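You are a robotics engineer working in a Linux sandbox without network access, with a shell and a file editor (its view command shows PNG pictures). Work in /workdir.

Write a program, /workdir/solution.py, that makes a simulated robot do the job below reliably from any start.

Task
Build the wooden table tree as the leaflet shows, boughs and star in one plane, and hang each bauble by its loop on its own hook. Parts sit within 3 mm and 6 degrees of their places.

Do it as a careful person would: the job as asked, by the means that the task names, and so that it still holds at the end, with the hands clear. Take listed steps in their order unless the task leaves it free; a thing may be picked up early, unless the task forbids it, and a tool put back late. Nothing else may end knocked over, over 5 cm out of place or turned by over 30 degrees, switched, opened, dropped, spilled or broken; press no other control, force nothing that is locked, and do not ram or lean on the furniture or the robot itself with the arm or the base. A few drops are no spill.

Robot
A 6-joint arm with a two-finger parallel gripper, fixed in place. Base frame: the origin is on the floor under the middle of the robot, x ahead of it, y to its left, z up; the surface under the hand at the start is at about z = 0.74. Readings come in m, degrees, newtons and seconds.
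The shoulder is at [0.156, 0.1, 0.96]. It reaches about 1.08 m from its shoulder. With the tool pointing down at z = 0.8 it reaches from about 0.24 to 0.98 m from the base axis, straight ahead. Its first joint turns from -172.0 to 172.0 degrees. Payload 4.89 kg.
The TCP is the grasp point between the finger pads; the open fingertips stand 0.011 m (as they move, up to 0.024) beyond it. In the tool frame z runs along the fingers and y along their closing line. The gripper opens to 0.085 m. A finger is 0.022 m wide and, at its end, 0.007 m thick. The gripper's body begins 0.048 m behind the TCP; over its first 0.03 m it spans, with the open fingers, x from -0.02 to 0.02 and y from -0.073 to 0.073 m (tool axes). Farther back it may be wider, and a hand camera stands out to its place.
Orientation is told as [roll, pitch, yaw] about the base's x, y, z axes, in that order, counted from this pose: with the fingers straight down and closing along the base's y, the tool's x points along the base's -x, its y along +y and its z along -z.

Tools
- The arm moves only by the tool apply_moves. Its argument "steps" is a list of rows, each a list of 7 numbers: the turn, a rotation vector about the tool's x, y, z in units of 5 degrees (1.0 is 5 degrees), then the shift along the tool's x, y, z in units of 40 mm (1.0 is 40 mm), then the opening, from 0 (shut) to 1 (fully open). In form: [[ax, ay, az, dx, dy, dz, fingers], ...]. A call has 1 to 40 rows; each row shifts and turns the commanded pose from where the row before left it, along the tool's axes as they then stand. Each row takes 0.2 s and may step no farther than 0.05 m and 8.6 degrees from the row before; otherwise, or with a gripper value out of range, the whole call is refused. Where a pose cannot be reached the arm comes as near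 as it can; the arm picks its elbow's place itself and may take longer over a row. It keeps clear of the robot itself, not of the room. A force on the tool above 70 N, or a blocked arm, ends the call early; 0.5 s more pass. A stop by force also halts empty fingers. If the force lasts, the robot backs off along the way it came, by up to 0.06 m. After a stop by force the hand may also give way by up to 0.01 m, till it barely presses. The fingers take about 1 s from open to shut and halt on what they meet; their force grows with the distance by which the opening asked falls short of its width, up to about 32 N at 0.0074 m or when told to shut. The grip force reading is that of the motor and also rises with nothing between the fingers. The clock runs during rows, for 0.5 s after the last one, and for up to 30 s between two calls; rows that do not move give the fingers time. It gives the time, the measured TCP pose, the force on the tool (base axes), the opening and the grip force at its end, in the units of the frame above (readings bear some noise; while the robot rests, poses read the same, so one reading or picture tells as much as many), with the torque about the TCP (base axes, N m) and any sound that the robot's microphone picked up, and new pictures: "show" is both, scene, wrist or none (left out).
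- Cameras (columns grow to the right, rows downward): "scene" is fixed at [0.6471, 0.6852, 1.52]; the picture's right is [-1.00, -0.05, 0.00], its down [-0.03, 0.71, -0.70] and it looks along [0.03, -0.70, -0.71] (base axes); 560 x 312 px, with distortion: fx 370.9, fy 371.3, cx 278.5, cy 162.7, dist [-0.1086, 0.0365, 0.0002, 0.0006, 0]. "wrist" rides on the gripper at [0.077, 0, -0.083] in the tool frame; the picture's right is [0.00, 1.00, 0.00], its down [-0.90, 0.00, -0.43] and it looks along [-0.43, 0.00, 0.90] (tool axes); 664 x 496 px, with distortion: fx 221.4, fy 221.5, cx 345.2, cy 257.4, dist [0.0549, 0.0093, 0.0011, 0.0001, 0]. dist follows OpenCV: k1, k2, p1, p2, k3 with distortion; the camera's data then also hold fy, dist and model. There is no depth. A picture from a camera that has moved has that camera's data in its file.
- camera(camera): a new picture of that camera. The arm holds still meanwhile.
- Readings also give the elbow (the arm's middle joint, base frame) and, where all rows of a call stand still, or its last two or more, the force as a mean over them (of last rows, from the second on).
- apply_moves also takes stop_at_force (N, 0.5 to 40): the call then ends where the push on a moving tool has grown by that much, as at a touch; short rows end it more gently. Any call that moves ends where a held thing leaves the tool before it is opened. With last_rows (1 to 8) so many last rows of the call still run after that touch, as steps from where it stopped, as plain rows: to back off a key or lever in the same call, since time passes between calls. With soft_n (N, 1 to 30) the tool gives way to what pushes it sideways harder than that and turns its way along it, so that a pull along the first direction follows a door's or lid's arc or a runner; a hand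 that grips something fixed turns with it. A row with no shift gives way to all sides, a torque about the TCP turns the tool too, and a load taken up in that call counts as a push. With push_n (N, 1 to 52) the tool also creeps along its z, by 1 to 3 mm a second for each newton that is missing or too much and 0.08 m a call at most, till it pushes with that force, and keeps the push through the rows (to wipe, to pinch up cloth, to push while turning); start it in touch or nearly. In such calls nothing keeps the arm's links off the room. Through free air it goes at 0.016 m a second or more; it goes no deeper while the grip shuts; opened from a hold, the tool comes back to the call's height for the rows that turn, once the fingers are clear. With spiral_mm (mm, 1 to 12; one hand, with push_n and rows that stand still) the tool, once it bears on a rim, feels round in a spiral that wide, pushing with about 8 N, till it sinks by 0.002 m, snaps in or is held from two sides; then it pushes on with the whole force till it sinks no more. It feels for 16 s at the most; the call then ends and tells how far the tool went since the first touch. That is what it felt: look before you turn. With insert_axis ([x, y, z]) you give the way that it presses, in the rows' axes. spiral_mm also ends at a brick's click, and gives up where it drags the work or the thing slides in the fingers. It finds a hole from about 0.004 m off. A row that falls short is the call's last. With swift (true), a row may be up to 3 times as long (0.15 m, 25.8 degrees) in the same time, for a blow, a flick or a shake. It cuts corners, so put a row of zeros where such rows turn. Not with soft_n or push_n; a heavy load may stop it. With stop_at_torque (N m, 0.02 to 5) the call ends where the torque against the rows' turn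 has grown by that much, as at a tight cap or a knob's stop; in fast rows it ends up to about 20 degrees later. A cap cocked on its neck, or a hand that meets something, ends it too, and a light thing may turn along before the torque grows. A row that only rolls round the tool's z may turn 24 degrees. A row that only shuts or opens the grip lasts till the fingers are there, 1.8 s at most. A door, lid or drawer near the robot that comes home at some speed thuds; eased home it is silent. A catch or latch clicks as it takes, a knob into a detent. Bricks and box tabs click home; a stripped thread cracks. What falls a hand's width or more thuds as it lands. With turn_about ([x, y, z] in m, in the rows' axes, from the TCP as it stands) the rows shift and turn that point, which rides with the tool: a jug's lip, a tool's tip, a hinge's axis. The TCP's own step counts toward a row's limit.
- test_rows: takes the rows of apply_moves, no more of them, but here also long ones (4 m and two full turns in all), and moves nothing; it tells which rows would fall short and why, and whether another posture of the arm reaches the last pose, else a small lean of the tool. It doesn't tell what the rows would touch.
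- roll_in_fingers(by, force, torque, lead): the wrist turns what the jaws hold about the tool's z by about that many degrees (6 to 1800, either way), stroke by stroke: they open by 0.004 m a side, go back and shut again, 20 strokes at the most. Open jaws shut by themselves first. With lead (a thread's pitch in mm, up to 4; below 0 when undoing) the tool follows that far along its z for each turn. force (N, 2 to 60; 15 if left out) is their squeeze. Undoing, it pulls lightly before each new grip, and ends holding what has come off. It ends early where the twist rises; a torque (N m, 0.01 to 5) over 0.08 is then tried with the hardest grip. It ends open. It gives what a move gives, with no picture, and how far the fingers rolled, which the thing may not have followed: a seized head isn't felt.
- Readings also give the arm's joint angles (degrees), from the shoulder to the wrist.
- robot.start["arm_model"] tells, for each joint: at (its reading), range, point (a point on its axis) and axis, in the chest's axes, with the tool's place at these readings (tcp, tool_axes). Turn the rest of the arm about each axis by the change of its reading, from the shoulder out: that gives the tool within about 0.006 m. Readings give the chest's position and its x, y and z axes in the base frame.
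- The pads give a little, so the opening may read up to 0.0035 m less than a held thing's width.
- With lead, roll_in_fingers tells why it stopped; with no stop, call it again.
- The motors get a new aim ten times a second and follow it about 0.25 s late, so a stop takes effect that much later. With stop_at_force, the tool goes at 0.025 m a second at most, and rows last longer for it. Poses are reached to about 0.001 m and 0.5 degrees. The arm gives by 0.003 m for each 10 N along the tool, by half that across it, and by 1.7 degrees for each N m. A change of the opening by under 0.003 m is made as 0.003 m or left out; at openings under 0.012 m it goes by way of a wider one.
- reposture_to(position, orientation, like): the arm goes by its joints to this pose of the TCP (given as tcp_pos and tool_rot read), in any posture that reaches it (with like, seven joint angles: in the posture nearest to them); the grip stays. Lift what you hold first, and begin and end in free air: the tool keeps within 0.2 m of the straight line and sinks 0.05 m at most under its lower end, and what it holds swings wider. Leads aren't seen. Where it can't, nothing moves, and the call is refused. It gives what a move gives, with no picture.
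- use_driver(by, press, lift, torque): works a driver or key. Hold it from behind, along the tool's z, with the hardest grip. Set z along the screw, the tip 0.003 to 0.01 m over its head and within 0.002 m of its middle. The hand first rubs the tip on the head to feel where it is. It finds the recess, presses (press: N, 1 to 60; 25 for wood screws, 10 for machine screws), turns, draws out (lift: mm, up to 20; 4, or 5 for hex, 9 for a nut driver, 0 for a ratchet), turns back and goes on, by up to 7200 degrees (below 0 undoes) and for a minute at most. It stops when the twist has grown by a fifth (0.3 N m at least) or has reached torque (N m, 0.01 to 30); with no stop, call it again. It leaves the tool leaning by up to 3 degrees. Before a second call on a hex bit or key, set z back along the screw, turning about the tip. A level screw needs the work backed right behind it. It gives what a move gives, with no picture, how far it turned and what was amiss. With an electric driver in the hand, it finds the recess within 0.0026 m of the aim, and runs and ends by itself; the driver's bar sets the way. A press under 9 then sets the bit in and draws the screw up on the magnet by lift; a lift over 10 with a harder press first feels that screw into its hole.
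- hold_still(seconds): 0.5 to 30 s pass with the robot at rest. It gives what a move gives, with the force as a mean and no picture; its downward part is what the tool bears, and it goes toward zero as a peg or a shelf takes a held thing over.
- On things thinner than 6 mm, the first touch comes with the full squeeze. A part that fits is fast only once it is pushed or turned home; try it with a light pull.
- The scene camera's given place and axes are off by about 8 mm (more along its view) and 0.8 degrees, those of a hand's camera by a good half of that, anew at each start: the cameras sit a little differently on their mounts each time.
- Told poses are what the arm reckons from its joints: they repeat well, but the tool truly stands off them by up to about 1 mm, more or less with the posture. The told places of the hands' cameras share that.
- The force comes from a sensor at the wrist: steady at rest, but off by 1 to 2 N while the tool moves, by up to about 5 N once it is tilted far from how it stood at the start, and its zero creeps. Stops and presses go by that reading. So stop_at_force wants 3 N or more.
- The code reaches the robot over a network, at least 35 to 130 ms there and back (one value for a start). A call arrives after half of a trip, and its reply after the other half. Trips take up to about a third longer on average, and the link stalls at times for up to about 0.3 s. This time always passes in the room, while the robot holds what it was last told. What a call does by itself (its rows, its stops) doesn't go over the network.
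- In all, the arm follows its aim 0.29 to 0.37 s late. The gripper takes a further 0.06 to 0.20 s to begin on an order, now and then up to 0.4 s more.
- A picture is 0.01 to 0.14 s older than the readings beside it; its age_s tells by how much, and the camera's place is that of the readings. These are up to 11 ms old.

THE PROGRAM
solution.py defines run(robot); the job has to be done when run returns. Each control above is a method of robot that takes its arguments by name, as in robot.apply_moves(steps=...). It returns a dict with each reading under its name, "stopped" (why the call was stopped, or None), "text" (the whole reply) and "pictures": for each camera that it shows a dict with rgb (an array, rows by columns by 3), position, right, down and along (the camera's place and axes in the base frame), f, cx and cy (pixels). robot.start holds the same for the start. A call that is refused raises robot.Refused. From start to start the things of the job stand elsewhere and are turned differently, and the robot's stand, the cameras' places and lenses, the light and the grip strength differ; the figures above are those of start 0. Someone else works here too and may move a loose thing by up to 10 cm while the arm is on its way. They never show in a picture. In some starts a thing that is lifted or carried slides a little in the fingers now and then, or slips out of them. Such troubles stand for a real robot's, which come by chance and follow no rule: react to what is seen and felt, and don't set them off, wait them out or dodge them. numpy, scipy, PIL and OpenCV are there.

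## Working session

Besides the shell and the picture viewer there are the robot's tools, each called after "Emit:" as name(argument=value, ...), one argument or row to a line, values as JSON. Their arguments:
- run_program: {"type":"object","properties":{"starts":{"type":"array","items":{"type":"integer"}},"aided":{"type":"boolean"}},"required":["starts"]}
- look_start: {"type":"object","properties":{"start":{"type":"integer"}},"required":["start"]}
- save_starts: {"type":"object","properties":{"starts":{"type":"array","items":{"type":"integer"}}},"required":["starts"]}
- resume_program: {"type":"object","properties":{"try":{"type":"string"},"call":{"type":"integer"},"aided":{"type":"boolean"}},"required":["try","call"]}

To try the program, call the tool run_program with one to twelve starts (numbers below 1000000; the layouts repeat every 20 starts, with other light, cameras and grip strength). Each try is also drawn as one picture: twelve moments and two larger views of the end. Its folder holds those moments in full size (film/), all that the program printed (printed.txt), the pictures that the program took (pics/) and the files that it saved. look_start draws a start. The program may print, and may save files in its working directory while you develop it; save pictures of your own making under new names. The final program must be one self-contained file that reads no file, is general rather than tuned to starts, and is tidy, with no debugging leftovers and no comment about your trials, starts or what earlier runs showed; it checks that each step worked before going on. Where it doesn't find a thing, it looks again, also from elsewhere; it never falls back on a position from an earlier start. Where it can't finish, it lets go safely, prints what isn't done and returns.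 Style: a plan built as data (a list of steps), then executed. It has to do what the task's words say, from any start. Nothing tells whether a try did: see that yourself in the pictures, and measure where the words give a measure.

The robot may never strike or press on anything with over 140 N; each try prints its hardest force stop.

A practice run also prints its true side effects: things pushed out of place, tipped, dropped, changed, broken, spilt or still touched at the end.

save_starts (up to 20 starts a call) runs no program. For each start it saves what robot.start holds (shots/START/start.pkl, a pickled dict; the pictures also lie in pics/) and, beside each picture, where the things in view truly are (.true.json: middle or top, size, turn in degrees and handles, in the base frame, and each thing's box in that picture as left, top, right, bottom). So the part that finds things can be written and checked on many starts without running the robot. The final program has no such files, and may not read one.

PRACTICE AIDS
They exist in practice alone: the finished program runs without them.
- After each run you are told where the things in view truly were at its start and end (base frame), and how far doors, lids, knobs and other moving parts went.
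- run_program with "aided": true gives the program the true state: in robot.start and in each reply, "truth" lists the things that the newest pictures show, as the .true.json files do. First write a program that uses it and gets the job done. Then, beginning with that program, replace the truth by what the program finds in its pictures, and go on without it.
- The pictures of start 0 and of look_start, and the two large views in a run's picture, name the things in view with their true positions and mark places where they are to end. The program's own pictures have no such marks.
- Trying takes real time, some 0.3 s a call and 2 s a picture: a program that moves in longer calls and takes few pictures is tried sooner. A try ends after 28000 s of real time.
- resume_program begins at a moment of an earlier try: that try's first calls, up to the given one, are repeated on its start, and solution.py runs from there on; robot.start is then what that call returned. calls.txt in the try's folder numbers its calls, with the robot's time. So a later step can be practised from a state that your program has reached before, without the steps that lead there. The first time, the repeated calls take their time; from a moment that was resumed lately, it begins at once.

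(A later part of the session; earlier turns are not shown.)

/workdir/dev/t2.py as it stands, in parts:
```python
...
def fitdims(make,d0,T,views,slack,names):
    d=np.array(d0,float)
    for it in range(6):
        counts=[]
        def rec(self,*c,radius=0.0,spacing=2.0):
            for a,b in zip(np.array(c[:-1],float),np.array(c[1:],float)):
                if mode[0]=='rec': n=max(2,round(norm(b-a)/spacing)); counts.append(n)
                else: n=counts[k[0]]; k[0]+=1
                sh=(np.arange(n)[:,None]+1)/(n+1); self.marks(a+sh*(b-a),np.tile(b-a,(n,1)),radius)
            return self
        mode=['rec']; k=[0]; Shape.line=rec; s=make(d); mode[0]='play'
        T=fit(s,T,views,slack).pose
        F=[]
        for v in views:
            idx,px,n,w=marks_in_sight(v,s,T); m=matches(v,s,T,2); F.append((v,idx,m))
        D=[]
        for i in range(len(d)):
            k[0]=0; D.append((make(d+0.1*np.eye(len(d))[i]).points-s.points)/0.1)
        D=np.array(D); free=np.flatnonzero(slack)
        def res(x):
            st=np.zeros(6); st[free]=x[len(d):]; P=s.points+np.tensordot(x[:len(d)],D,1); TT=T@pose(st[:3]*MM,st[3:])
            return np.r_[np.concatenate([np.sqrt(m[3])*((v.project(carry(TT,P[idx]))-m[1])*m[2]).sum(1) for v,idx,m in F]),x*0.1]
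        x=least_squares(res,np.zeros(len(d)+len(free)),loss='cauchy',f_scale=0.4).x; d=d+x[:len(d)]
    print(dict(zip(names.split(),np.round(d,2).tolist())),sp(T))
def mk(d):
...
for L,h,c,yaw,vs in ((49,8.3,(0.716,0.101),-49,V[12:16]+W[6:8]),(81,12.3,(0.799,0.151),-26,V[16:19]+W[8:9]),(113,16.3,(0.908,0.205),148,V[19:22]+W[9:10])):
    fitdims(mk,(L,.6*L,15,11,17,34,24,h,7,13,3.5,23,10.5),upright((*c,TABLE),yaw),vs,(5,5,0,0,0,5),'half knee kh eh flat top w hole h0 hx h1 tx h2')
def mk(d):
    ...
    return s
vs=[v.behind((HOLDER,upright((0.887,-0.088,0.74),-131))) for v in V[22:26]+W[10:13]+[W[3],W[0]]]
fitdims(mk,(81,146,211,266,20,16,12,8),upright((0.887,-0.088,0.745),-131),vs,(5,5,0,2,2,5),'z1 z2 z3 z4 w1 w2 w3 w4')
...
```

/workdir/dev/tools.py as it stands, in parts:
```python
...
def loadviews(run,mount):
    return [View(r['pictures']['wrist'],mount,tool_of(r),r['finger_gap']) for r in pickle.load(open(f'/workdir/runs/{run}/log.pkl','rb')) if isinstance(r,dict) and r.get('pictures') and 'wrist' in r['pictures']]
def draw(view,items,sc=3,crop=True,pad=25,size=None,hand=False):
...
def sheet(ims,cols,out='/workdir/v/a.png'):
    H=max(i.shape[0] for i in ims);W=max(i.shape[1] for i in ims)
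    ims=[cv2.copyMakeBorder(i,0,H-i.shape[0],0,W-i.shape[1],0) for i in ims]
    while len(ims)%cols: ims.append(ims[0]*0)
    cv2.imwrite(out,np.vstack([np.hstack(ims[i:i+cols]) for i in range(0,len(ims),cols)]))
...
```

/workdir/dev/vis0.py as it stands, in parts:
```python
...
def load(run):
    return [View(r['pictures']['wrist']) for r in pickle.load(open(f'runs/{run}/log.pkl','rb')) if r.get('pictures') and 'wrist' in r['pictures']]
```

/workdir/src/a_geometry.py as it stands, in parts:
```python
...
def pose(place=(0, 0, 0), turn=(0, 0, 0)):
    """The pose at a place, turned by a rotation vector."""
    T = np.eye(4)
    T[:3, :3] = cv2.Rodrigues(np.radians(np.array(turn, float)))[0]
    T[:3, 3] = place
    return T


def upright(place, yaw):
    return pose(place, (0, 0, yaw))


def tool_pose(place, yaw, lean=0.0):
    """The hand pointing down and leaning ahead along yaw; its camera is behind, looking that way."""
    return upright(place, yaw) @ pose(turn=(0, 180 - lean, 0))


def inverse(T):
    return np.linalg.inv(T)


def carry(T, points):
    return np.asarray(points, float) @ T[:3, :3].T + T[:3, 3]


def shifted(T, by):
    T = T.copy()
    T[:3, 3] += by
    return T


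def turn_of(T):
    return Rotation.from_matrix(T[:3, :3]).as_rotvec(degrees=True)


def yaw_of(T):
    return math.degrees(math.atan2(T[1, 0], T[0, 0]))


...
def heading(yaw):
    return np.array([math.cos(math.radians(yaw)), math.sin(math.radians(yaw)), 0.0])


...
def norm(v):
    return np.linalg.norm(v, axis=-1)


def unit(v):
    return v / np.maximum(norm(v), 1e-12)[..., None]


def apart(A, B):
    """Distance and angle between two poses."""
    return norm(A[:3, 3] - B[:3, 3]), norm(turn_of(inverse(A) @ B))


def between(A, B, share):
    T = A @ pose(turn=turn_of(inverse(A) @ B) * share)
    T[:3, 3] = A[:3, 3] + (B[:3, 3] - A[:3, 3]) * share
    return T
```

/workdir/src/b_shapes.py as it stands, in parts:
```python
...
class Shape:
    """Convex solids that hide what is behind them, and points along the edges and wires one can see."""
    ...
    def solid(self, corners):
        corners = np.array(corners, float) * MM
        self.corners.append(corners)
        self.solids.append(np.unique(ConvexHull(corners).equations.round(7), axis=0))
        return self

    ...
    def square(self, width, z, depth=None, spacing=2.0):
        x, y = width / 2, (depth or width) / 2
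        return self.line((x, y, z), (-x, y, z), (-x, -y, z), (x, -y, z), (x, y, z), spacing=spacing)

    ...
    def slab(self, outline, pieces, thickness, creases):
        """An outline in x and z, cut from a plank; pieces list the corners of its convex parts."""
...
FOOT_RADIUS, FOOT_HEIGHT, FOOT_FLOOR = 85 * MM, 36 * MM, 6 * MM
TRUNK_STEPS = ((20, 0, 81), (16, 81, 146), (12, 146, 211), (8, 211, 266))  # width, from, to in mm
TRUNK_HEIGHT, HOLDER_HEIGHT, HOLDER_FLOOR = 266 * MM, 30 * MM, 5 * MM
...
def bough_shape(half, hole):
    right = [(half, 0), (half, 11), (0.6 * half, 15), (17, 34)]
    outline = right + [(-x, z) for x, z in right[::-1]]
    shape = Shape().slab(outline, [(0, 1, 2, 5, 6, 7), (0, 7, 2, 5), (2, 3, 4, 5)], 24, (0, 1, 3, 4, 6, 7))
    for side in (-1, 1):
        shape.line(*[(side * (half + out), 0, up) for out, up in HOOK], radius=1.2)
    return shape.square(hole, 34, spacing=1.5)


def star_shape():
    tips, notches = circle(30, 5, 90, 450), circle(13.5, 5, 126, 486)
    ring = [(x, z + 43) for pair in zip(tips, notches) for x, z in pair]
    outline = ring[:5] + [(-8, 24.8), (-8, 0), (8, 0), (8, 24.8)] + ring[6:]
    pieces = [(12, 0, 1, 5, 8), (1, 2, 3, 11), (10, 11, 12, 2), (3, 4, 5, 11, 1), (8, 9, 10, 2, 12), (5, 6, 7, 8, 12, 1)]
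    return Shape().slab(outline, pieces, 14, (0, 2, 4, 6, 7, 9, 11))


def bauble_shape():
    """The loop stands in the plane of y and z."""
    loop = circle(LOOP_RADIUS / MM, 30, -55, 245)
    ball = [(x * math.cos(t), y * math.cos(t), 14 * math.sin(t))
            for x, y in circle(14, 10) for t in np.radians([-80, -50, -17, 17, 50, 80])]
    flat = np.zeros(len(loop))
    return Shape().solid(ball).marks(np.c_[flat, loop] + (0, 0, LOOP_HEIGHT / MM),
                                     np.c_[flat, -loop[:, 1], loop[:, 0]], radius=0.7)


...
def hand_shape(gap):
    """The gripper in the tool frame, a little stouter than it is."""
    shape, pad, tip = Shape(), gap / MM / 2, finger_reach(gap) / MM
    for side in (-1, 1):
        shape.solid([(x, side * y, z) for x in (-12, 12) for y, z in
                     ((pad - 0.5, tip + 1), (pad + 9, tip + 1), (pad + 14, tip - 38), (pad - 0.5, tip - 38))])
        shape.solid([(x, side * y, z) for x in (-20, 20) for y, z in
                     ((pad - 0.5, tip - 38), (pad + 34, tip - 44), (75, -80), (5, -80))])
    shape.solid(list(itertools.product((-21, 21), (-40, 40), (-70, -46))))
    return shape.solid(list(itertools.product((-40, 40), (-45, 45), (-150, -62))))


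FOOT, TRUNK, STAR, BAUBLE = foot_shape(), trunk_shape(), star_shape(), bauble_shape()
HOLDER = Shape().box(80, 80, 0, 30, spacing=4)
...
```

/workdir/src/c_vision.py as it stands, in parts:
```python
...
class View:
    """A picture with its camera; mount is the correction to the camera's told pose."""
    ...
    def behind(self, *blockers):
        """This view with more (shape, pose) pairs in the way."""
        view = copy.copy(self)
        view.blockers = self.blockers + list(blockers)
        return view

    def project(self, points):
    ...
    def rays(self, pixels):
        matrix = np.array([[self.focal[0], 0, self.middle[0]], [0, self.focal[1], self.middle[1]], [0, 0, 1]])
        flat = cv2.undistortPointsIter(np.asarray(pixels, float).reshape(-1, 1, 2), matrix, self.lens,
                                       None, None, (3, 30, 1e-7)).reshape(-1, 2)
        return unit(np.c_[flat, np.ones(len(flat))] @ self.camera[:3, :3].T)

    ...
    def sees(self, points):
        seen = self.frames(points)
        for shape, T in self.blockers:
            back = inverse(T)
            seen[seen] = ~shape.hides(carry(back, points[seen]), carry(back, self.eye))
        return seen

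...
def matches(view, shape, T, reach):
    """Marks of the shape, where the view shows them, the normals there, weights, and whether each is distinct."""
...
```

```bash
cd /workdir; python3 - <<'EOF'
s=open('src/b_shapes.py').read()
s=s.replace('''    right = [(half, 0), (half, 11), (0.6 * half, 15), (17, 34)]''','''    right = [(half, 0), (half, 11), (0.61 * half, 15), (16, 34)]''')
s=s.replace('''[(0, 1, 2, 5, 6, 7), (0, 7, 2, 5), (2, 3, 4, 5)]''','''[(0, 1, 2, 5, 6, 7), (2, 3, 4, 5)]''')
a=s.index('    tips, notches'); b=s.index('def bauble_shape')
s=s[:a]+'''    left = [(-7.4, 54.4), (-28.5, 52.9), (-13.8, 39.4), (-17.7, 19.2), (-8.1, 24.7), (-8.1, 0)]
    outline = [(0, 73.3)] + left + [(-x, z) for x, z in left[::-1]]
    pieces = [(12, 0, 1), (1, 2, 3), (10, 11, 12), (3, 4, 5), (8, 9, 10), (5, 6, 7, 8), (1, 3, 5, 8, 10, 12)]
    return Shape().slab(outline, pieces, 13.8, (0, 2, 4, 6, 7, 9, 11))


'''+s[b:]
s=s.replace('''    shape.solid(list(itertools.product((-21, 21), (-40, 40), (-70, -46))))
    return shape.solid(list(itertools.product((-40, 40), (-45, 45), (-150, -62))))''','''    shape.solid(list(itertools.product((-21, 21), (-40, 40), (-80, -56))))
    return shape.solid(list(itertools.product((-38, 38), (-45, 45), (-150, -72))))''')
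s=s.replace("((20, 0, 81), (16, 81, 146), (12, 146, 211), (8, 211, 266))","((20, 0, 82), (16, 82, 147), (12, 147, 212), (8, 212, 266))")
open('src/b_shapes.py','w').write(s)
EOF
cat > dev/harness.py <<'EOF'

import pickle as _pickle
class _Spy:
    def __init__(s,robot): s._r=robot; s.log=[dict(robot.start,call='start')]; s.start=robot.start; s.Refused=robot.Refused; s.n=0
    def __getattr__(s,name):
        f=getattr(s._r,name)
        def call(**kw):
            r=f(**kw); s.n+=1
            s.log.append(dict(r,call=name,n=s.n,args={k:v for k,v in kw.items()})); return r
        return call
_run=run
def run(robot):
    spy=_Spy(robot); globals()['SPY']=spy
    try: _run(spy)
    finally: _pickle.dump(spy.log,open('log.pkl','wb'))
EOF
cat > dev/x_common.py <<'EOF'
np.set_printoptions(precision=2,suppress=True,linewidth=180)
def sp(T): return f"{np.round(T[:3,3]*1000,2)} yaw {yaw_of(T):.2f} up {np.round(np.degrees(T[:2,2]),2)}"
MOUNT=pose(np.array([2.91,-2.35,-11.2])*MM,(-0.639,0.009,-0.046))
class A0:
    def __init__(s,robot):
        s.robot=robot; s.take(robot.start); s.grip=1.0 if s.gap>0.03 else 0.0; s.truth={}
    def take(s,r):
        s.r=r; s.pose=pose(r['tcp_pos']); s.pose[:3,:3]=Rotation.from_euler('xyz',r['tool_rot'],degrees=True).as_matrix()@np.diag([-1.,1,-1]); s.gap=r['finger_gap']
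    def rows(s,goals,step,ang):
        out=[];T=s.pose
        for G in goals:
            d,a=apart(T,G); n=max(1,math.ceil(max(d/step,a/ang))); S=T
            for i in range(n):
                N=between(S,G,(i+1)/n); D=inverse(T)@N; out.append([float(v) for v in (*turn_of(D)/5,*D[:3,3]/0.04,s.grip)]); T=N
        return out
    def go(s,*goals,step=0.04,ang=8,wait=0,say=False,**kw):
        rows=s.rows(goals,step,ang)+[[0,0,0,0,0,0,s.grip]]*wait
        while rows:
            k=dict(kw)
            if len(rows)>40: k.pop('show',None)
            s.take(s.robot.apply_moves(steps=rows[:40],**k)); rows=rows[40:]
            if s.r['stopped']: break
        if say or s.r['stopped']: s.say(goals[-1] if goals else s.pose)
    def say(s,G):
        r=s.r; extra={k:v for k,v in r.items() if k not in 'stopped text time tcp_pos tool_rot contact_force wrist_torque finger_gap finger_force elbow truth pictures'.split() and not k.startswith(('joint','chest'))}
        print(f"#{SPY.n} t={r['time']} at {s.pose[:3,3]*1000} err {(s.pose-G)[:3,3]*1000} {turn_of(s.pose@inverse(G))} F {r['contact_force']} T {r['wrist_torque']} gap {s.gap} {r['finger_force']} {r['stopped']} {extra}")
    def fine(s,G,tol=0.25e-3,tries=5):
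        for i in range(tries):
            s.go(G,wait=1)
            if norm((s.pose-G)[:2,3])<tol: break
        s.say(G)
    def look(s,*goals,show='wrist'):
        s.go(*goals,wait=2,show=show); return View(s.r['pictures']['wrist'],MOUNT,s.pose,s.gap)
    def fingers(s,w,wait=2):
        s.grip=w/0.085; s.go(wait=wait,say=True)
    def true(s,name):
        t=[t for t in s.r['truth'] if name in t['name']]
        return t
def rep(name,f): print(name,sp(f.pose),round(f.support,2),f.doubt); return f.pose
EOF
cat > dev/x1.py <<'EOF'
def run(robot):
    a=A0(robot)
    a.go(tool_pose((0.55,0.1,1.15),0,0))
    for yaw in (0,90):
        a.look(tool_pose((0.62,0.3,1.1),yaw,0),show='both')
    T=upright((0.887,-0.088,0.745),-131); H=(HOLDER,upright((0.887,-0.088,0.74),-131))
    G=tool_pose((0.887,-0.088,0.86),-41,45); e=heading(-41); n=heading(49)
    a.go(tool_pose((0.7,0.1,1.0),-41,45))
    vs=[a.look(shifted(G,-0.06*e+0.05*Z+s*n)).behind(H) for s in (0.07,-0.05)]
    vs.append(a.look(shifted(G,-0.04*e+0.02*Z)).behind(H))
    T=rep('trunk',fit(TRUNK,T,vs,(5,5,1,2,2,5),pivot=(0,0,0.1)))
    G=tool_pose(carry(T,(0,0,0.115)),yaw_of(T)+90,45)
    a.fingers(0.04); a.fine(G); v=a.look().behind(H)
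    T=rep('trunk',fit(TRUNK,T,vs+[v],(5,5,1,2,2,5),pivot=(0,0,0.1)))
    a.fingers(0.0); held=inverse(a.pose)@T
    a.go(shifted(a.pose,0.06*Z),step=0.008,say=True); v=a.look()
    print('held',sp(a.pose@held)); rep('in hand',fit(TRUNK,a.pose@held,[v],(3,3,3,2,2,2),pivot=(0,0,0.1)))
    a.go(tool_pose((0.75,0.0,0.95),-20,45),tool_pose((0.61,0.0,0.95),9,45)); v=a.look()
    F=upright((*a.true('foot')[0]['centre'][:2],0.74),9)
    G=F@pose((0,0,0.036))@pose(turn=(0,0,-90))@inverse(held)
    vs=[a.look(shifted(G,0.015*Z+0.035*heading(9)))]
    F=rep('foot',fit(FOOT,F,vs,(5,5,0,0,0,5)))
    G=F@pose((0,0,0.036))@pose(turn=(0,0,-90))@inverse(held)
    a.fine(shifted(G,0.003*Z)); v=a.look()
    print('held',sp(a.pose@held)); rep('in hand',fit(TRUNK,a.pose@held,[v],(3,3,3,2,2,2),pivot=(0,0,0.1)))
    a.go(shifted(a.pose,-0.04*Z),step=0.002,stop_at_force=4,say=True)
    print('bottom',sp(a.pose@held)); a.look()
    if (a.pose@held)[2,3]>0.77:
        a.go(wait=3,push_n=10,spiral_mm=3,insert_axis=[float(x) for x in a.pose[:3,:3].T@-Z],say=True)
        print('bottom',sp(a.pose@held)); a.look()
EOF
cat > dev/xb.sh <<'EOF'
#!/bin/bash
cd /workdir; cat src/a_*.py src/b_*.py src/c_*.py dev/x_common.py dev/$1 dev/harness.py > solution.py
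EOF
chmod +x dev/xb.sh; dev/xb.sh x1.py
```

```text
(no output)
```

Emit:
run_program(
  starts=[0],
  aided=true,
)

```text
start 0: the program ran to its end; ended at 67 s after 28 calls; force stops 0; side effects: bt trunk is still touched; picture: runs/004_start0/film.png
truly, at the start (base frame, m): round tree foot middle [0.592, 0.003, 0.758], turned 9.0 degrees; stepped tree trunk middle [0.887, -0.088, 0.878], turned -131.0 degrees; tree star middle [0.521, -0.253, 0.802], turned -133.0 degrees; long fir bough middle [0.908, 0.205, 0.757], turned 148.0 degrees; looped red bauble middle [0.413, -0.109, 0.785], turned -133.0 degrees; looped red bauble middle [0.372, -0.153, 0.785], turned -133.0 degrees; medium fir bough middle [0.799, 0.151, 0.757], turned -26.0 degrees; looped silver bauble middle [0.454, -0.148, 0.785], turned -133.0 degrees; looped silver bauble middle [0.413, -0.192, 0.785], turned -133.0 degrees; short fir bough middle [0.716, 0.101, 0.757], turned -49.0 degrees; looped blue bauble middle [0.495, -0.187, 0.785], turned -133.0 degrees; looped blue bauble middle [0.453, -0.23, 0.785], turned -133.0 degrees; dimpled bauble board middle [0.454, -0.19, 0.753], turned -133.0 degrees; tree leaflet middle [0.724, -0.321, 0.873], turned -131.0 degrees
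truly, at the end (base frame, m): round tree foot middle [0.593, 0.004, 0.758], turned 10.0 degrees; stepped tree trunk middle [0.594, 0.003, 0.879], turned -80.0 degrees; tree star middle [0.521, -0.253, 0.802], turned -133.0 degrees; long fir bough middle [0.908, 0.205, 0.757], turned 148.0 degrees; looped red bauble middle [0.413, -0.109, 0.785], turned -133.0 degrees; looped red bauble middle [0.372, -0.153, 0.785], turned -133.0 degrees; medium fir bough middle [0.799, 0.151, 0.757], turned -26.0 degrees; looped silver bauble middle [0.413, -0.192, 0.785], turned -133.0 degrees; short fir bough middle [0.716, 0.101, 0.757], turned -49.0 degrees; dimpled bauble board middle [0.454, -0.19, 0.753], turned -133.0 degrees; trunk holder block middle [0.887, -0.088, 0.755], turned -131.0 degrees; tree leaflet middle [0.724, -0.321, 0.873], turned -131.0 degrees
trunk [885.31 -86.63 745.94] yaw -130.04 up [-0.78  0.71] 0.84 [0.07 0.24 0.25 0.23 0.06 0.54]
#8 t=19.9 at [857.  -61.5 880.4] err [0. 0. 0.] [ 0.  0. -0.] F [-0.7, -1.2, 1.8] T [0.18, 0.08, 0.12] gap 0.04 0.0 None {'mean force': [-0.81, -1.31, 1.8]}
#13 t=25.6 at [884.  -84.6 861.1] err [0.27 0.61 0.17] [-0.13 -0.15 -0.16] F [-0.9, -0.8, 1.7] T [0.15, 0.05, 0.09] gap 0.04 0.0 None {}
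trunk [885.48 -86.75 746.25] yaw -129.97 up [-0.8   0.72] 0.84 [0.07 0.22 0.18 0.22 0.06 0.53]
#15 t=28.7 at [883.9 -84.7 861.1] err [0. 0. 0.] [ 0. -0. -0.] F [-0.8, -0.8, 1.8] T [0.13, 0.1, 0.07] gap 0.016 31.1 None {'mean force': [-0.68, -0.77, 1.75]}
#16 t=31.0 at [883.5 -84.7 920.8] err [-0.4  0.  -0.3] [ 0.  -0.  -0.1] F [-0.5, -0.8, 1.4] T [0.16, 0.09, 0.07] gap 0.016 31.9 None {}
held [885.07 -86.65 805.85] yaw -130.07 up [-0.8   0.72]
in hand [885.24 -85.91 805.2 ] yaw -130.23 up [ 0.38 -0.09] 0.96 [0.23 0.54 0.19 0.37 0.12 1.58]
foot [590.38   3.03 740.  ] yaw 8.84 up [0. 0.] 0.98 [0.1  0.13 0.   0.   0.   0.83]
#23 t=40.6 at [590.1   3.4 893.1] err [ 0.15 -0.05 -0.78] [-0.29 -0.23 -0.09] F [-0.9, -1.4, 1.0] T [0.09, 0.08, 0.08] gap 0.016 31.9 None {}
held [590.98   2.4  778.33] yaw -81.25 up [-0.23  0.29]
in hand [588.7    2.88 777.69] yaw -81.27 up [1.94 0.65] 0.9 [0.24 0.67 0.2  0.53 0.15 1.57]
#25 t=42.9 at [590.1   3.3 891. ] err [ 0.  -0.1 37.8] [ 0. -0.  0.] F [-1.3, -1.8, 0.3] T [0.13, -0.03, 0.1] gap 0.016 31.5 stopped in row 3: the force on the tool changed by as much as was asked; the commanded pose now lies on the row's line, as far along as the tool got {'stopped in row 3': "the force on the tool changed by as much as was asked; the commanded pose now lies on the row's line, as far along as the tool got"}
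bottom [590.98   2.3  776.13] yaw -81.25 up [-0.23  0.29]
#27 t=65.7 at [589.6   2.3 861.7] err [0. 0. 0.] [ 0. -0. -0.] F [-3.5, 1.9, 8.7] T [0.29, 0.11, 0.01] gap 0.016 31.4 None {'mean force': [-1.1, -1.3, 7.44], 'the tool went since the first touch': [0.0005, -0.001, -0.0052]}
bottom [591.95   3.49 746.85] yaw -78.73 up [-0.95 -0.8 ]
```

```bash
cd /workdir; cat > dev/t3.py <<'EOF'
exec(open('dev/tools.py').read())
e=np.load('dev/eye0.npy'); mount=pose(e[:3],np.degrees(e[3:]))
U=loadviews('004_start0',mount)
H=(HOLDER,upright((0.887,-0.088,0.74),-131)); T=upright((0.8869,-0.0876,0.745),-131)
vs=[v.behind(H) for v in U[3:7]]
ims=[draw(v,[(TRUNK,T)],size=480,sc=3) for v in vs]
for v in vs:
    g=fit(TRUNK,T,[v],(5,5,0,0,0,0)); print(sp(g.pose),g.support,g.doubt)
g=fit(TRUNK,T,vs,(5,5,0,0,0,5)); print(sp(g.pose),g.support,g.doubt)
g=fit(TRUNK,T,vs,(5,5,3,0,0,5)); print(sp(g.pose),g.support,g.doubt)
ims.append(draw(U[9],[(FOOT,upright((0.5917,0.0031,0.74),9.1))],size=480,sc=6))
ims.append(draw(U[11],[(FOOT,upright((0.5917,0.0031,0.74),9.1))],size=480,sc=6))
ims+= [draw(U[i],[],size=480,sc=1,crop=False) for i in (9,12)]
P='runs/004_start0/pics/'
for f in sorted(glob.glob(P+'*scene.png'))[1:]:
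    im=cv2.imread(f); ims.append(cv2.resize(im[:312,130:442],(480,480),interpolation=cv2.INTER_CUBIC))
sheet(ims,4)
EOF
python3 dev/t3.py
```

```text
[885.73 -89.01 745.  ] yaw -131.00 up [0. 0.] 0.8863488319369582 [0.31 0.78 0.   0.   0.   0.  ]
[887.9 -87.2 745. ] yaw -131.00 up [0. 0.] 0.9352906528779095 [0.2  0.77 0.   0.   0.   0.  ]
[885.18 -86.82 745.  ] yaw -131.00 up [0. 0.] 0.9708029197080292 [0.08 0.74 0.   0.   0.   0.  ]
[886.25 -87.52 745.  ] yaw -131.00 up [0. 0.] 0.903615321403124 [0.07 0.63 0.   0.   0.   0.  ]
[884.4  -85.77 745.  ] yaw -129.85 up [0. 0.] 0.768404065637918 [0.07 0.24 0.   0.   0.   0.56]
[884.32 -85.77 746.08] yaw -130.23 up [0. 0.] 0.8094385515036293 [0.07 0.24 0.19 0.   0.   0.55]
```

View /workdir/v/a.png

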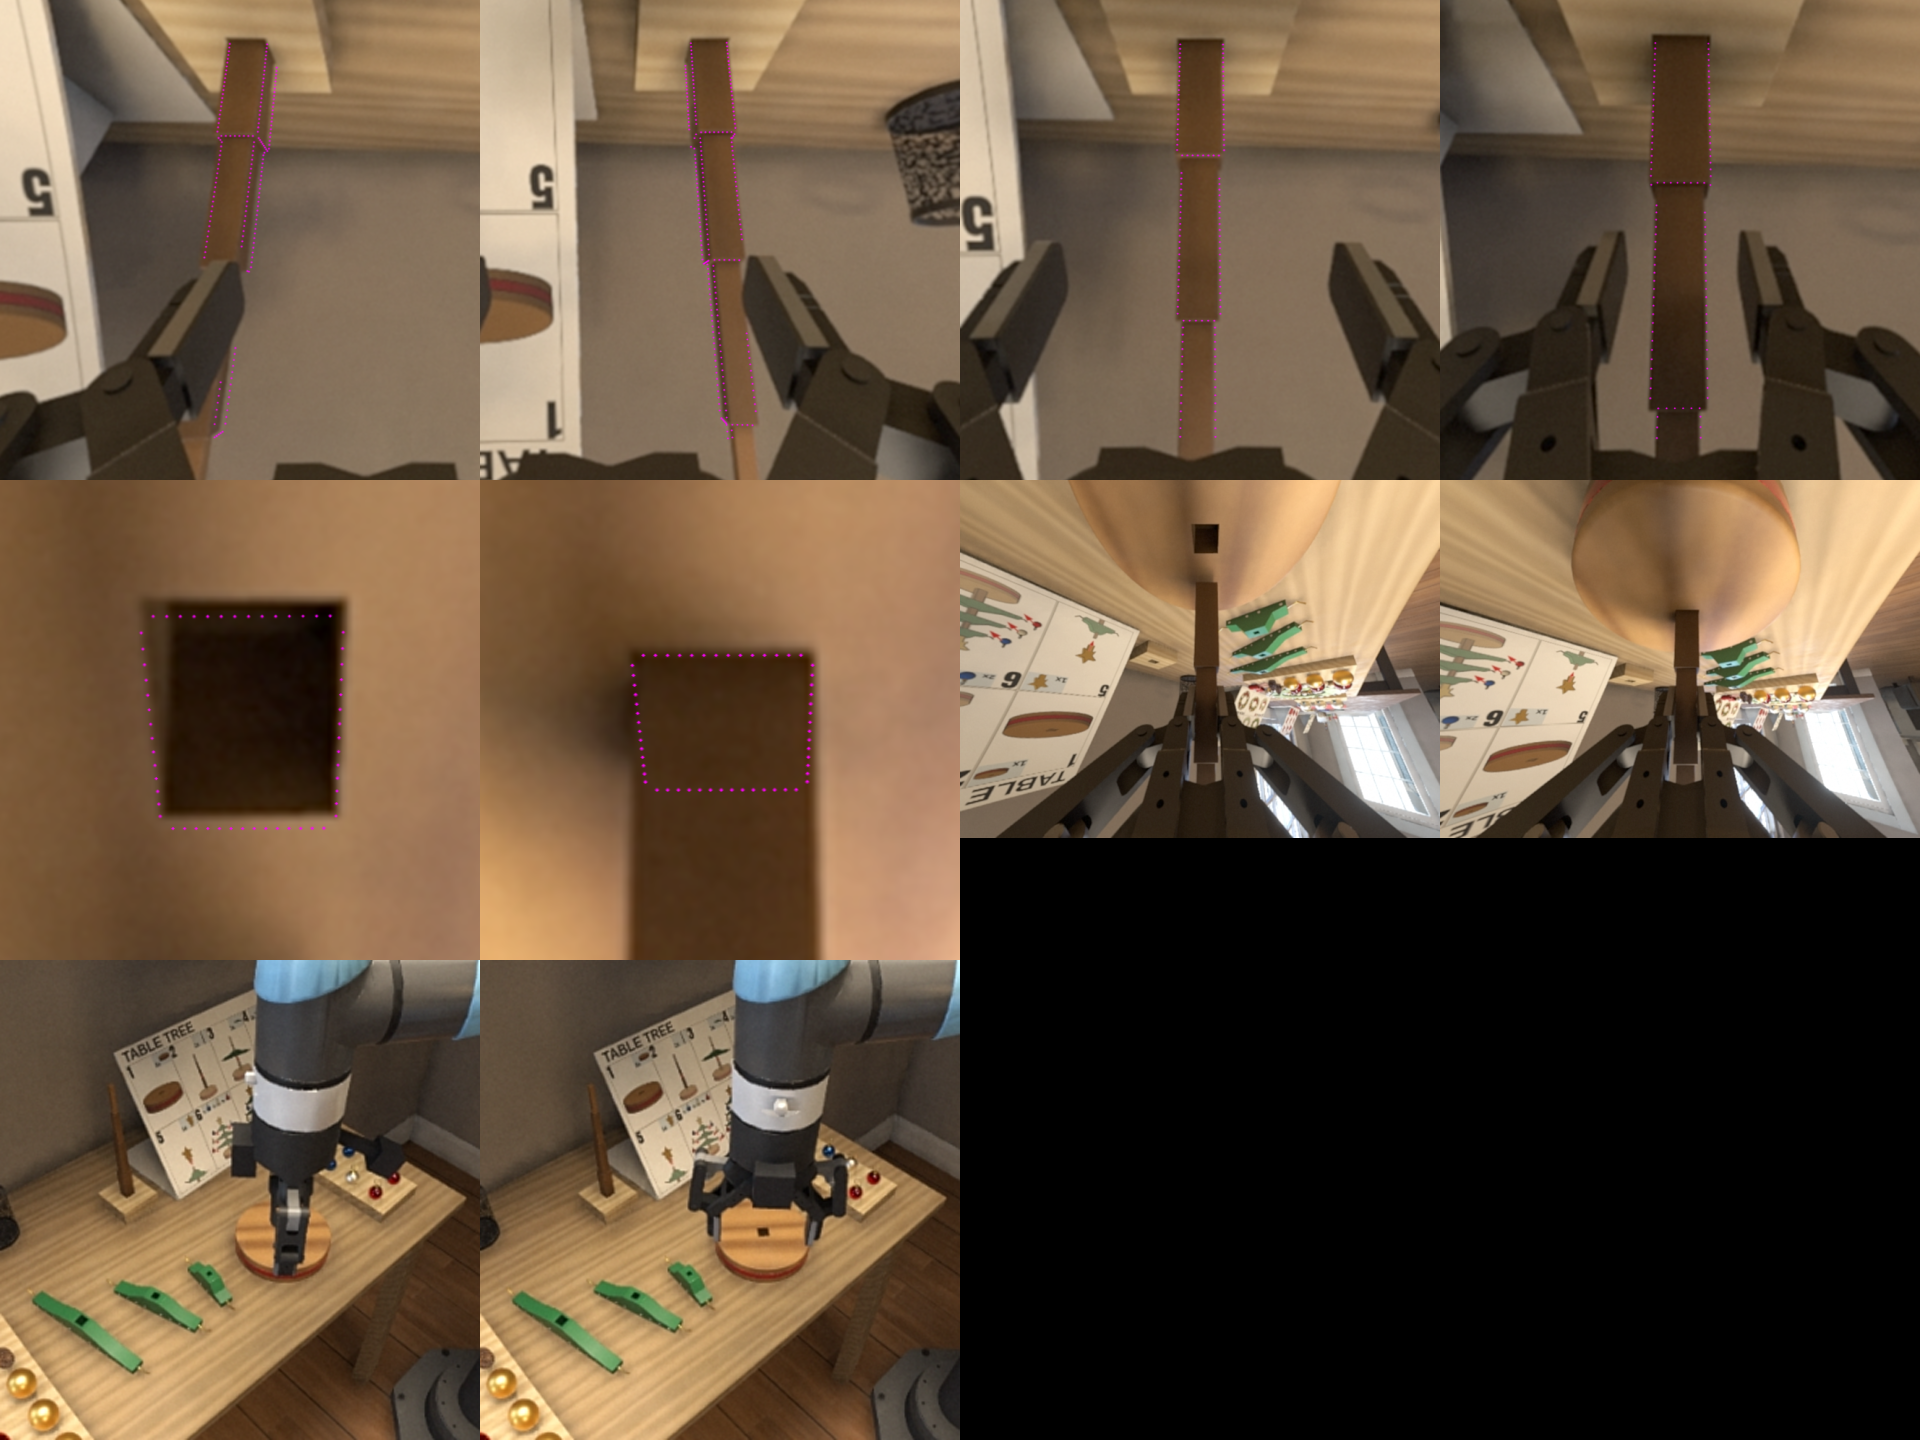

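```bash
cd /workdir; cat > dev/t4.py <<'EOF'
exec(open('dev/tools.py').read())
e=np.load('dev/eye0.npy'); mount=pose(e[:3],np.degrees(e[3:]))
V=loadviews('003_start0',mount)[:26]
objs=[(FOOT,upright((0.5917,0.0031,0.74),9.1)),(bough_shape(49,8.4),upright((0.7157,0.1012,TABLE),-49)),(bough_shape(81,12.4),upright((0.7983,0.1515,TABLE),-26.3)),(bough_shape(113,16.4),upright((0.9075,0.2057,TABLE),148)),(TRUNK,upright((0.8869,-0.0876,0.745),-131)),(HOLDER,upright((0.8869,-0.0876,0.74),-131))]
def setup(x):
    M=pose(x[:3]*MM,x[3:6])
    for v in V:
        v.camera=v.told@M; v.focal=np.array([221.4,221.5])*(1+x[6]/100+np.array([0,x[7]/100])); v.middle=np.array([345.2,257.4])+x[8:10]; v.lens=np.array([0.0549,0.0093,0.0011,0.0001,0])+np.r_[x[10:14],0]/100
    return [T@pose(x[14+4*i:17+4*i]*MM,(0,0,x[17+4*i])) for i,(s,T) in enumerate(objs)]
for name,fr in (('none',[]),('f',[6]),('f,c',[6,8,9]),('f,k1',[6,10]),('f,c,k1',[6,8,9,10]),('all',list(range(6,14)))):
    x=np.zeros(14+4*len(objs)); x[:6]=np.r_[e[:3]*1000,np.degrees(e[3:])]; x[6]=1.0*(6 in fr)
    free=np.array(list(range(6))+fr+list(range(14,len(x))))
    for reach in (4,3,2,2):
        Ts=setup(x); F=[]
        for v in V:
            for i,(s,_) in enumerate(objs):
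                if norm(Ts[i][:3,3]-v.eye)>0.35: continue
                m=matches(v.behind(*[(objs[j][0],Ts[j]) for j in range(len(objs)) if j!=i]),s,Ts[i],reach)
                if m: F.append((v,i,m))
        def res(y):
            z=x.copy(); z[free]=y; Ts=setup(z)
            return np.concatenate([np.sqrt(m[3])*((v.project(carry(Ts[i],m[0]))-m[1])*m[2]).sum(1) for v,i,m in F])
        r=least_squares(res,x[free],loss='cauchy',f_scale=0.15*reach,max_nfev=12); x[free]=r.x
    print(name,'cost',round(r.cost,1),'med',np.median(np.abs(r.fun)).round(3),'mount',x[:6],'lens',x[6:14]); print('     ',[np.round(T[:3,3]*1000,1).tolist() for T in setup(x)])
EOF
time python3 dev/t4.py
```

```text
none cost 599.1 med 0.334 mount [ 3.19 -2.23 -8.23 -0.5  -0.08  0.  ] lens [0. 0. 0. 0. 0. 0. 0. 0.]
      [[591.8, 3.1, 740.2], [715.8, 101.3, 739.9], [798.5, 151.5, 739.9], [908.4, 205.8, 739.7], [886.3, -87.9, 744.6], [886.2, -87.4, 739.9]]
f cost 598.4 med 0.333 mount [ 3.14 -2.25 -7.95 -0.49 -0.07  0.  ] lens [-0.14  0.    0.    0.    0.    0.    0.    0.  ]
      [[591.8, 3.1, 740.1], [715.8, 101.3, 739.9], [798.5, 151.5, 739.8], [908.4, 205.8, 739.6], [886.3, -87.9, 744.4], [886.2, -87.4, 739.8]]
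f,c cost 594.4 med 0.336 mount [ 2.76 -2.23 -8.16 -0.55 -0.08 -0.02] lens [ 0.04  0.   -0.61  0.38  0.    0.    0.    0.  ]
      [[591.8, 3.2, 740.1], [715.7, 101.3, 739.7], [798.5, 151.5, 739.7], [908.2, 206.0, 739.5], [886.3, -87.7, 744.3], [886.4, -87.3, 739.7]]
f,k1 cost 593.6 med 0.335 mount [ 2.85 -2.15 -8.77 -0.46 -0.01  0.01] lens [0.02 0.   0.   0.   0.55 0.   0.   0.  ]
      [[591.8, 3.1, 740.0], [715.7, 101.2, 740.0], [798.6, 151.4, 739.9], [908.3, 205.8, 739.6], [886.3, -87.9, 744.6], [886.2, -87.4, 739.7]]
f,c,k1 cost 591.4 med 0.336 mount [ 2.64 -2.14 -8.83 -0.55 -0.06 -0.01] lens [ 0.21  0.   -0.59  0.42  0.31  0.    0.    0.  ]
      [[591.7, 3.2, 740.1], [715.7, 101.3, 739.8], [798.5, 151.5, 739.8], [908.2, 205.9, 739.5], [886.3, -87.8, 744.5], [886.4, -87.3, 739.7]]
all cost 589.5 med 0.33 mount [ 2.75 -1.9  -8.87 -0.57  0.18  0.03] lens [ 0.06 -0.2   0.42  0.73  1.19 -0.55  0.05  0.23]
      [[591.7, 3.2, 740.1], [715.7, 101.3, 739.8], [798.4, 151.4, 739.9], [908.4, 205.7, 739.7], [886.3, -87.8, 744.7], [886.3, -87.4, 739.6]]
real	0m48.207s
user	1m17.267s
sys	0m0.290s
```

```bash
cd /workdir; cat > dev/t5.py <<'EOF'
exec(open('dev/tools.py').read())
mount=pose(np.array([3.19,-2.23,-8.23])*MM,(-0.5,-0.08,0))
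V=loadviews('003_start0',mount)[:26]; U=loadviews('004_start0',mount)
objs=[(FOOT,upright((0.5918,0.0031,0.74),9.1)),(bough_shape(49,8.4),upright((0.7158,0.1013,TABLE),-49)),(bough_shape(81,12.4),upright((0.7985,0.1515,TABLE),-26.3)),(bough_shape(113,16.4),upright((0.9082,0.2058,TABLE),148)),(TRUNK,upright((0.8865,-0.0878,0.745),-131)),(HOLDER,upright((0.8865,-0.0878,0.74),-131))]
for k,v in enumerate(V+U[3:7]):
    x=np.zeros(6); C=v.camera.copy()
    for reach in (3,2,2):
        F=[]
        for i,(s,T) in enumerate(objs):
            if norm(T[:3,3]-v.eye)>0.35: continue
            m=matches(v.behind(*[objs[j] for j in range(len(objs)) if j!=i]),s,T,reach)
            if m: F.append((T,m))
        def res(x):
            v.camera=shifted(C,x[:3]*MM)@pose(turn=x[3:])
            return np.r_[np.concatenate([np.sqrt(m[3])*((v.project(carry(T,m[0]))-m[1])*m[2]).sum(1) for T,m in F]),x[:3]*0.2,x[3:]*2]
        r=least_squares(res,x,loss='cauchy',f_scale=0.4); x=r.x; res(x)
    print(k,len(r.fun),x,np.median(np.abs(r.fun)).round(2))
H=objs[-1]; vs=[v.behind(H) for v in loadviews('004_start0',mount)[3:7]]
g=fit(TRUNK,objs[4][1],vs,(5,5,1,2,2,5),pivot=(0,0,.1)); print(sp(g.pose),g.support,g.doubt)
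EOF
python3 dev/t5.py
```

```text
0 213 [ 0.85  2.99  5.93  0.82 -0.9  -0.44] 0.25Traceback (most recent call last):
  File "/workdir/dev/t5.py", line 16, in <module>
    r=least_squares(res,x,loss='cauchy',f_scale=0.4); x=r.x; res(x)
    return func(*args, **kwargs)
    vector_fun = VectorFunction(
        fun_wrapped,
    ...<6 lines>...
        workers=workers
    )
    self._update_fun()
    ~~~~~~~~~~~~~~~~^^
    self.f = self.fun_wrapped(xp_copy(self.x))
             ~~~~~~~~~~~~~~~~^^^^^^^^^^^^^^^^^
    return np.atleast_1d(self.fun(x))
                         ~~~~~~~~^^^
    return self.f(x, *self.args, **self.kwargs)
           ~~~~~~^^^^^^^^^^^^^^^^^^^^^^^^^^^^^^
  File "/workdir/dev/t5.py", line 15, in res
    return np.r_[np.concatenate([np.sqrt(m[3])*((v.project(carry(T,m[0]))-m[1])*m[2]).sum(1) for T,m in F]),x[:3]*0.2,x[3:]*2]
                 ~~~~~~~~~~~~~~^^^^^^^^^^^^^^^^^^^^^^^^^^^^^^^^^^^^^^^^^^^^^^^^^^^^^^^^^^^^^^^^^^^^^^^^^^^^
ValueError: need at least one array to concatenate
```

```bash
cd /workdir; sed -i 's/>0.35: continue/>0.45: continue/; s/x\[:3\]\*0.2,x\[3:\]\*2/x[:3]*0.3,x[3:]*6/' dev/t5.py; python3 dev/t5.py
```

```text
0 269 [ 0.52  2.64  4.91  0.62 -0.78 -0.52] 0.23
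1 280 [ 3.63  8.51  9.9   1.1  -1.46 -0.44] 0.14
2 333 [ 4.03 -1.47  4.66  0.49  1.28  0.24] 0.22
3 453 [ 4.74 -1.12  1.36 -1.08  0.77 -0.12] 0.33
4 497 [ 1.33 -3.81  3.15  0.21  0.73  0.2 ] 0.25
5 495 [-3.45  1.81  4.48  0.3  -0.51 -0.39] 0.28
6 395 [-0.26 -0.02 -0.23 -0.08  0.04 -0.  ] 0.25
7 416 [ 0.35  1.28  0.98 -0.25 -0.3  -0.08] 0.31
8 62 [ 0.88  0.58  2.9   0.    0.   -0.  ] 0.05
9 498 [ 2.56  1.54  3.39 -0.78 -0.06 -0.02] 0.21
10 730 [ 0.52 -0.2   1.9   0.06 -0.19  0.  ] 0.29
11 211 [-0.06  1.8   1.17  0.01 -0.53  0.15] 0.25
12 843 [-0.27 -2.05  3.    0.5   0.56  0.09] 0.23
13 796 [ 1.44 -0.36  2.27  0.52  0.41 -0.01] 0.29
14 943 [-0.34  0.78 -0.32 -0.33 -0.08  0.04] 0.28
15 1098 [-0.06  0.04 -0.51 -0.15  0.05 -0.  ] 0.28
16 927 [ 1.07 -0.96  0.71  0.05  0.09  0.17] 0.42
17 1013 [ 0.29 -0.11  0.34  0.06 -0.07  0.05] 0.33
18 893 [ 0.12  0.03  0.31  0.   -0.   -0.05] 0.27
19 587 [2.69 0.19 2.28 0.88 0.52 0.15] 0.31
20 695 [-0.41 -0.48  0.66 -0.17 -0.28 -0.08] 0.24
21 769 [-0.73  0.05  1.31 -0.13  0.29  0.17] 0.23
22 343 [ 0.88  0.5   0.62 -0.   -0.21 -0.05] 0.16
23 244 [-0.19 -0.17  0.55  0.    0.03 -0.09] 0.15
24 691 [-0.3   0.45 -0.16 -0.13 -0.22 -0.1 ] 0.3
25 866 [-0.81 -0.23  0.19 -0.15 -0.01 -0.07] 0.25
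26 347 [ 1.34 -0.61  0.58  0.15 -0.15  0.01] 0.29
27 343 [-1.   -0.18  0.59 -0.03  0.04  0.06] 0.22
28 232 [-0.51 -0.43  1.07  0.06  0.26 -0.12] 0.16
29 209 [-0.16 -0.79  0.27 -0.02  0.23 -0.12] 0.24
[887.16 -88.16 745.11] yaw -130.29 up [-0.64  0.54] 0.8305458685743575 [0.07 0.22 0.17 0.2  0.05 0.51]
```

```bash
cd /workdir; cat > dev/t6.py <<'EOF'
exec(open('dev/tools.py').read())
mount=pose(np.array([3.19,-2.23,-8.23])*MM,(-0.5,-0.08,0))
V=loadviews('003_start0',mount); W=loadviews('002_start0',mount); U=loadviews('004_start0',mount)
A=W[:4]+W[10:16]+V+U[:7]
sift=cv2.SIFT_create(contrastThreshold=0.02,enable_precise_upscale=True); K=[]
for v in A:
    g=cv2.cvtColor(v.image.astype(np.uint8),cv2.COLOR_RGB2GRAY); k,d=sift.detectAndCompute(g,None); p=np.array([x.pt for x in k]); sz=np.array([x.size for x in k])
    ok=(sz<9)&v.sees(v.eye+v.rays(p)*0.5); K.append((p[ok],d[ok]))
M=[]
bf=cv2.BFMatcher()
for i,j in itertools.combinations(range(len(A)),2):
    b=A[j].eye-A[i].eye
    if norm(b)<0.03 or len(K[i][0])<3 or len(K[j][0])<3: continue
    m=[a for a,c in bf.knnMatch(K[i][1],K[j][1],k=2) if a.distance<0.65*c.distance]
    if len(m)<12: continue
    p=K[i][0][[a.queryIdx for a in m]]; q=K[j][0][[a.trainIdx for a in m]]
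    r1,r2=A[i].rays(p),A[j].rays(q); e=np.sum(unit(np.cross(b,r1))*r2,1)*221
    ok=np.abs(e)<8
    if ok.sum()>=12: M.append((i,j,p[ok],q[ok]))
print(len(M),sum(len(m[2]) for m in M))
def res(x,per=False):
    Mo=pose(x[:3]*MM,x[3:6]); out=[]
    for v in A:
        v.camera=v.told@Mo; v.focal=np.array([221.4,221.5])*(1+x[6]/100+np.array([0,x[7]/100])); v.middle=np.array([345.2,257.4])+x[8:10]; v.lens=np.array([0.0549,0.0093,0.0011,0.0001,0])+np.r_[x[10:14],0]/100
    for i,j,p,q in M:
        b=unit(A[j].eye-A[i].eye); r1,r2=A[i].rays(p),A[j].rays(q); c1,c2=np.cross(b,r1),np.cross(b,r2)
        out.append(np.sum(c1*r2,1)*221/np.sqrt(norm(c1)**2+norm(c2)**2))
    return out if per else np.concatenate(out)
for name,fr in (('none',[]),('f',[6]),('f,c',[6,8,9]),('f,k1',[6,10]),('all',list(range(6,14)))):
    x=np.r_[3.19,-2.23,-8.23,-.5,-.08,0,np.zeros(8)]; free=list(range(6))+fr
    def f(y): z=x.copy(); z[free]=y; return res(z)
    r=least_squares(f,x[free],loss='cauchy',f_scale=0.4); x[free]=r.x
    print(name,round(r.cost,1),np.median(np.abs(r.fun)).round(3),x[:6],x[6:])
    if name=='none': print([(m[0],m[1],len(o),np.median(o).round(2).item(),np.median(np.abs(o-np.median(o))).round(2).item()) for m,o in zip(M,res(x,True)) if len(o)>45])
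EOF
time python3 dev/t6.py
```

```text
215 8457
none 330.5 0.133 [ 3.11 -2.02 -8.23 -0.48  0.02 -0.04] [0. 0. 0. 0. 0. 0. 0. 0.]
[(0, 1, 143, -0.03, 0.1), (0, 2, 181, 0.01, 0.08), (0, 3, 180, -0.09, 0.09), (0, 9, 116, 0.04, 0.11), (0, 16, 67, -0.03, 0.15), (0, 32, 87, 0.04, 0.08), (0, 36, 80, -0.12, 0.11), (0, 37, 87, -0.09, 0.1), (0, 38, 103, -0.11, 0.11), (0, 42, 62, 0.04, 0.09), (0, 46, 52, -0.18, 0.17), (1, 2, 201, -0.1, 0.08), (1, 3, 93, -0.17, 0.07), (2, 3, 176, -0.07, 0.09), (2, 9, 51, 0.08, 0.14), (2, 32, 54, 0.14, 0.2), (2, 38, 48, -0.1, 0.13), (2, 46, 49, -0.07, 0.17), (3, 32, 120, 0.17, 0.14), (3, 46, 77, -0.04, 0.11), (4, 5, 69, 0.01, 0.15), (4, 6, 133, -0.03, 0.05), (4, 32, 85, 0.01, 0.08), (4, 33, 46, -0.06, 0.14), (4, 45, 71, 0.14, 0.1), (4, 46, 51, 0.04, 0.11), (4, 47, 66, -0.03, 0.12), (5, 45, 59, 0.06, 0.05), (5, 47, 66, 0.01, 0.09), (9, 36, 122, 0.13, 0.06), (9, 37, 133, 0.13, 0.1), (9, 38, 165, 0.13, 0.09), (9, 42, 46, 0.25, 0.13), (16, 36, 46, 0.04, 0.07), (16, 37, 50, 0.05, 0.08), (16, 38, 49, 0.07, 0.07), (16, 42, 66, 0.18, 0.09), (32, 33, 140, -0.04, 0.08), (32, 36, 65, 0.05, 0.1), (32, 37, 75, 0.02, 0.11), (32, 45, 72, 0.02, 0.11), (32, 46, 169, -0.05, 0.06), (32, 47, 70, -0.07, 0.1), (33, 36, 48, 0.01, 0.05), (33, 37, 57, -0.02, 0.07), (33, 45, 49, 0.03, 0.08), (33, 46, 153, 0.07, 0.06), (33, 47, 95, -0.03, 0.11), (34, 35, 50, 0.05, 0.23), (37, 46, 53, -0.09, 0.11), (38, 42, 56, 0.13, 0.09), (45, 46, 47, 0.22, 0.08), (45, 47, 65, 0.08, 0.09), (46, 47, 100, 0.15, 0.09), (47, 48, 60, 0.06, 0.11)]
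f 330.5 0.133 [ 3.1  -2.02 -8.25 -0.48  0.02 -0.04] [0.01 0.   0.   0.   0.   0.   0.   0.  ]
f,c 330.3 0.133 [ 3.09 -2.07 -8.2  -0.46  0.02 -0.04] [-0.    0.   -0.03 -0.1   0.    0.    0.    0.  ]
f,k1 329.8 0.133 [ 3.1  -2.03 -8.41 -0.48  0.01 -0.04] [0.01 0.   0.   0.   0.11 0.   0.   0.  ]
all 328.4 0.132 [ 3.01 -2.22 -8.31 -0.4  -0.01 -0.04] [ 0.02 -0.04 -0.16 -0.32  0.13 -0.01 -0.05 -0.01]
real	0m12.571s
user	0m18.058s
sys	0m0.773s
```

```bash
cd /workdir; python3 - <<'EOF'
s=open('dev/t2.py').read()
s=s.replace("mount=pose(e[:3],np.degrees(e[3:]))","mount=pose(np.array([3.11,-2.02,-8.23])*MM,(-0.48,0.02,-0.04))")
s=s.replace("V[22:26]+W[10:13]+[W[3],W[0]]","V[22:26]+W[10:13]+[W[3]]+loadviews('004_start0',mount)[3:7]")
s=s.replace("    print(dict(zip(","    print('med',np.median(np.abs(res(x))).round(2)); print(dict(zip(")
s=s.replace("(5,5,0,0,0,5),'half","(5,5,1,0,0,5),'half")
s+='''
def mk(d): return Shape().square(d[0],d[1],spacing=1.5)
fitdims(mk,(20.3,36),upright((0.592,0.003,0.74),9),V[:12]+W[4:6],(5,5,0,0,0,5),'w z')
def mk(d): return Shape().box(d[0],d[1],0,d[2],spacing=4)
fitdims(mk,(80,80,30),upright((0.887,-0.088,0.74),-131),[v.behind((TRUNK,upright((0.887,-0.088,0.745),-131))) for v in vs0],(5,5,0,0,0,5),'w d z')
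'''
s=s.replace("vs=[v.behind","vs0=V[22:26]+W[10:13]\nvs=[v.behind")
open('dev/t2.py','w').write(s)
EOF
python3 dev/t2.py
```

```text
med 0.23
{'half': 47.66, 'knee': 28.9, 'kh': 14.34, 'eh': 10.41, 'flat': 15.9, 'top': 33.31, 'w': 23.61, 'hole': 8.02, 'h0': 6.23, 'hx': 17.82, 'h1': 4.5, 'tx': 23.33, 'h2': 10.07} [715.59 101.41 740.94] yaw -49.01 up [0. 0.]
med 0.15
{'half': 79.86, 'knee': 48.07, 'kh': 14.67, 'eh': 10.52, 'flat': 15.83, 'top': 33.5, 'w': 23.62, 'hole': 12.25, 'h0': 3.98, 'hx': 13.51, 'h1': 5.22, 'tx': 24.04, 'h2': 9.31} [798.36 151.77 740.36] yaw -26.27 up [0. 0.]
med 0.14
{'half': 111.81, 'knee': 67.68, 'kh': 14.7, 'eh': 10.65, 'flat': 14.69, 'top': 33.93, 'w': 23.49, 'hole': 16.25, 'h0': 5.93, 'hx': 14.25, 'h1': 0.52, 'tx': 23.76, 'h2': 9.45} [907.46 206.09 740.5 ] yaw 148.03 up [0. 0.]
med 0.17
{'z1': 82.45, 'z2': 146.25, 'z3': 209.94, 'z4': 266.04, 'w1': 19.56, 'w2': 15.52, 'w3': 11.49, 'w4': 7.41} [886.44 -87.29 745.  ] yaw -130.58 up [-0.05 -0.  ]
med 0.22
{'top': 72.8, 'ax': 28.15, 'az': 52.28, 'n1x': 7.46, 'n1z': 53.6, 'n2x': 12.3, 'n2z': 39.54, 'lx': 17.34, 'lz': 19.7, 'sx': 7.92, 'sz': 25.45, 'th': 14.01} [ 520.97 -252.56  766.  ] yaw -133.42 up [0. 0.]
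med 0.2
{'w': 19.83, 'z': 36.57} [591.77   3.21 740.  ] yaw 9.13 up [0. 0.]
med 0.1
{'w': 80.1, 'd': 80.1, 'z': 30.03} [886.34 -87.28 740.  ] yaw -131.35 up [0. 0.]
```

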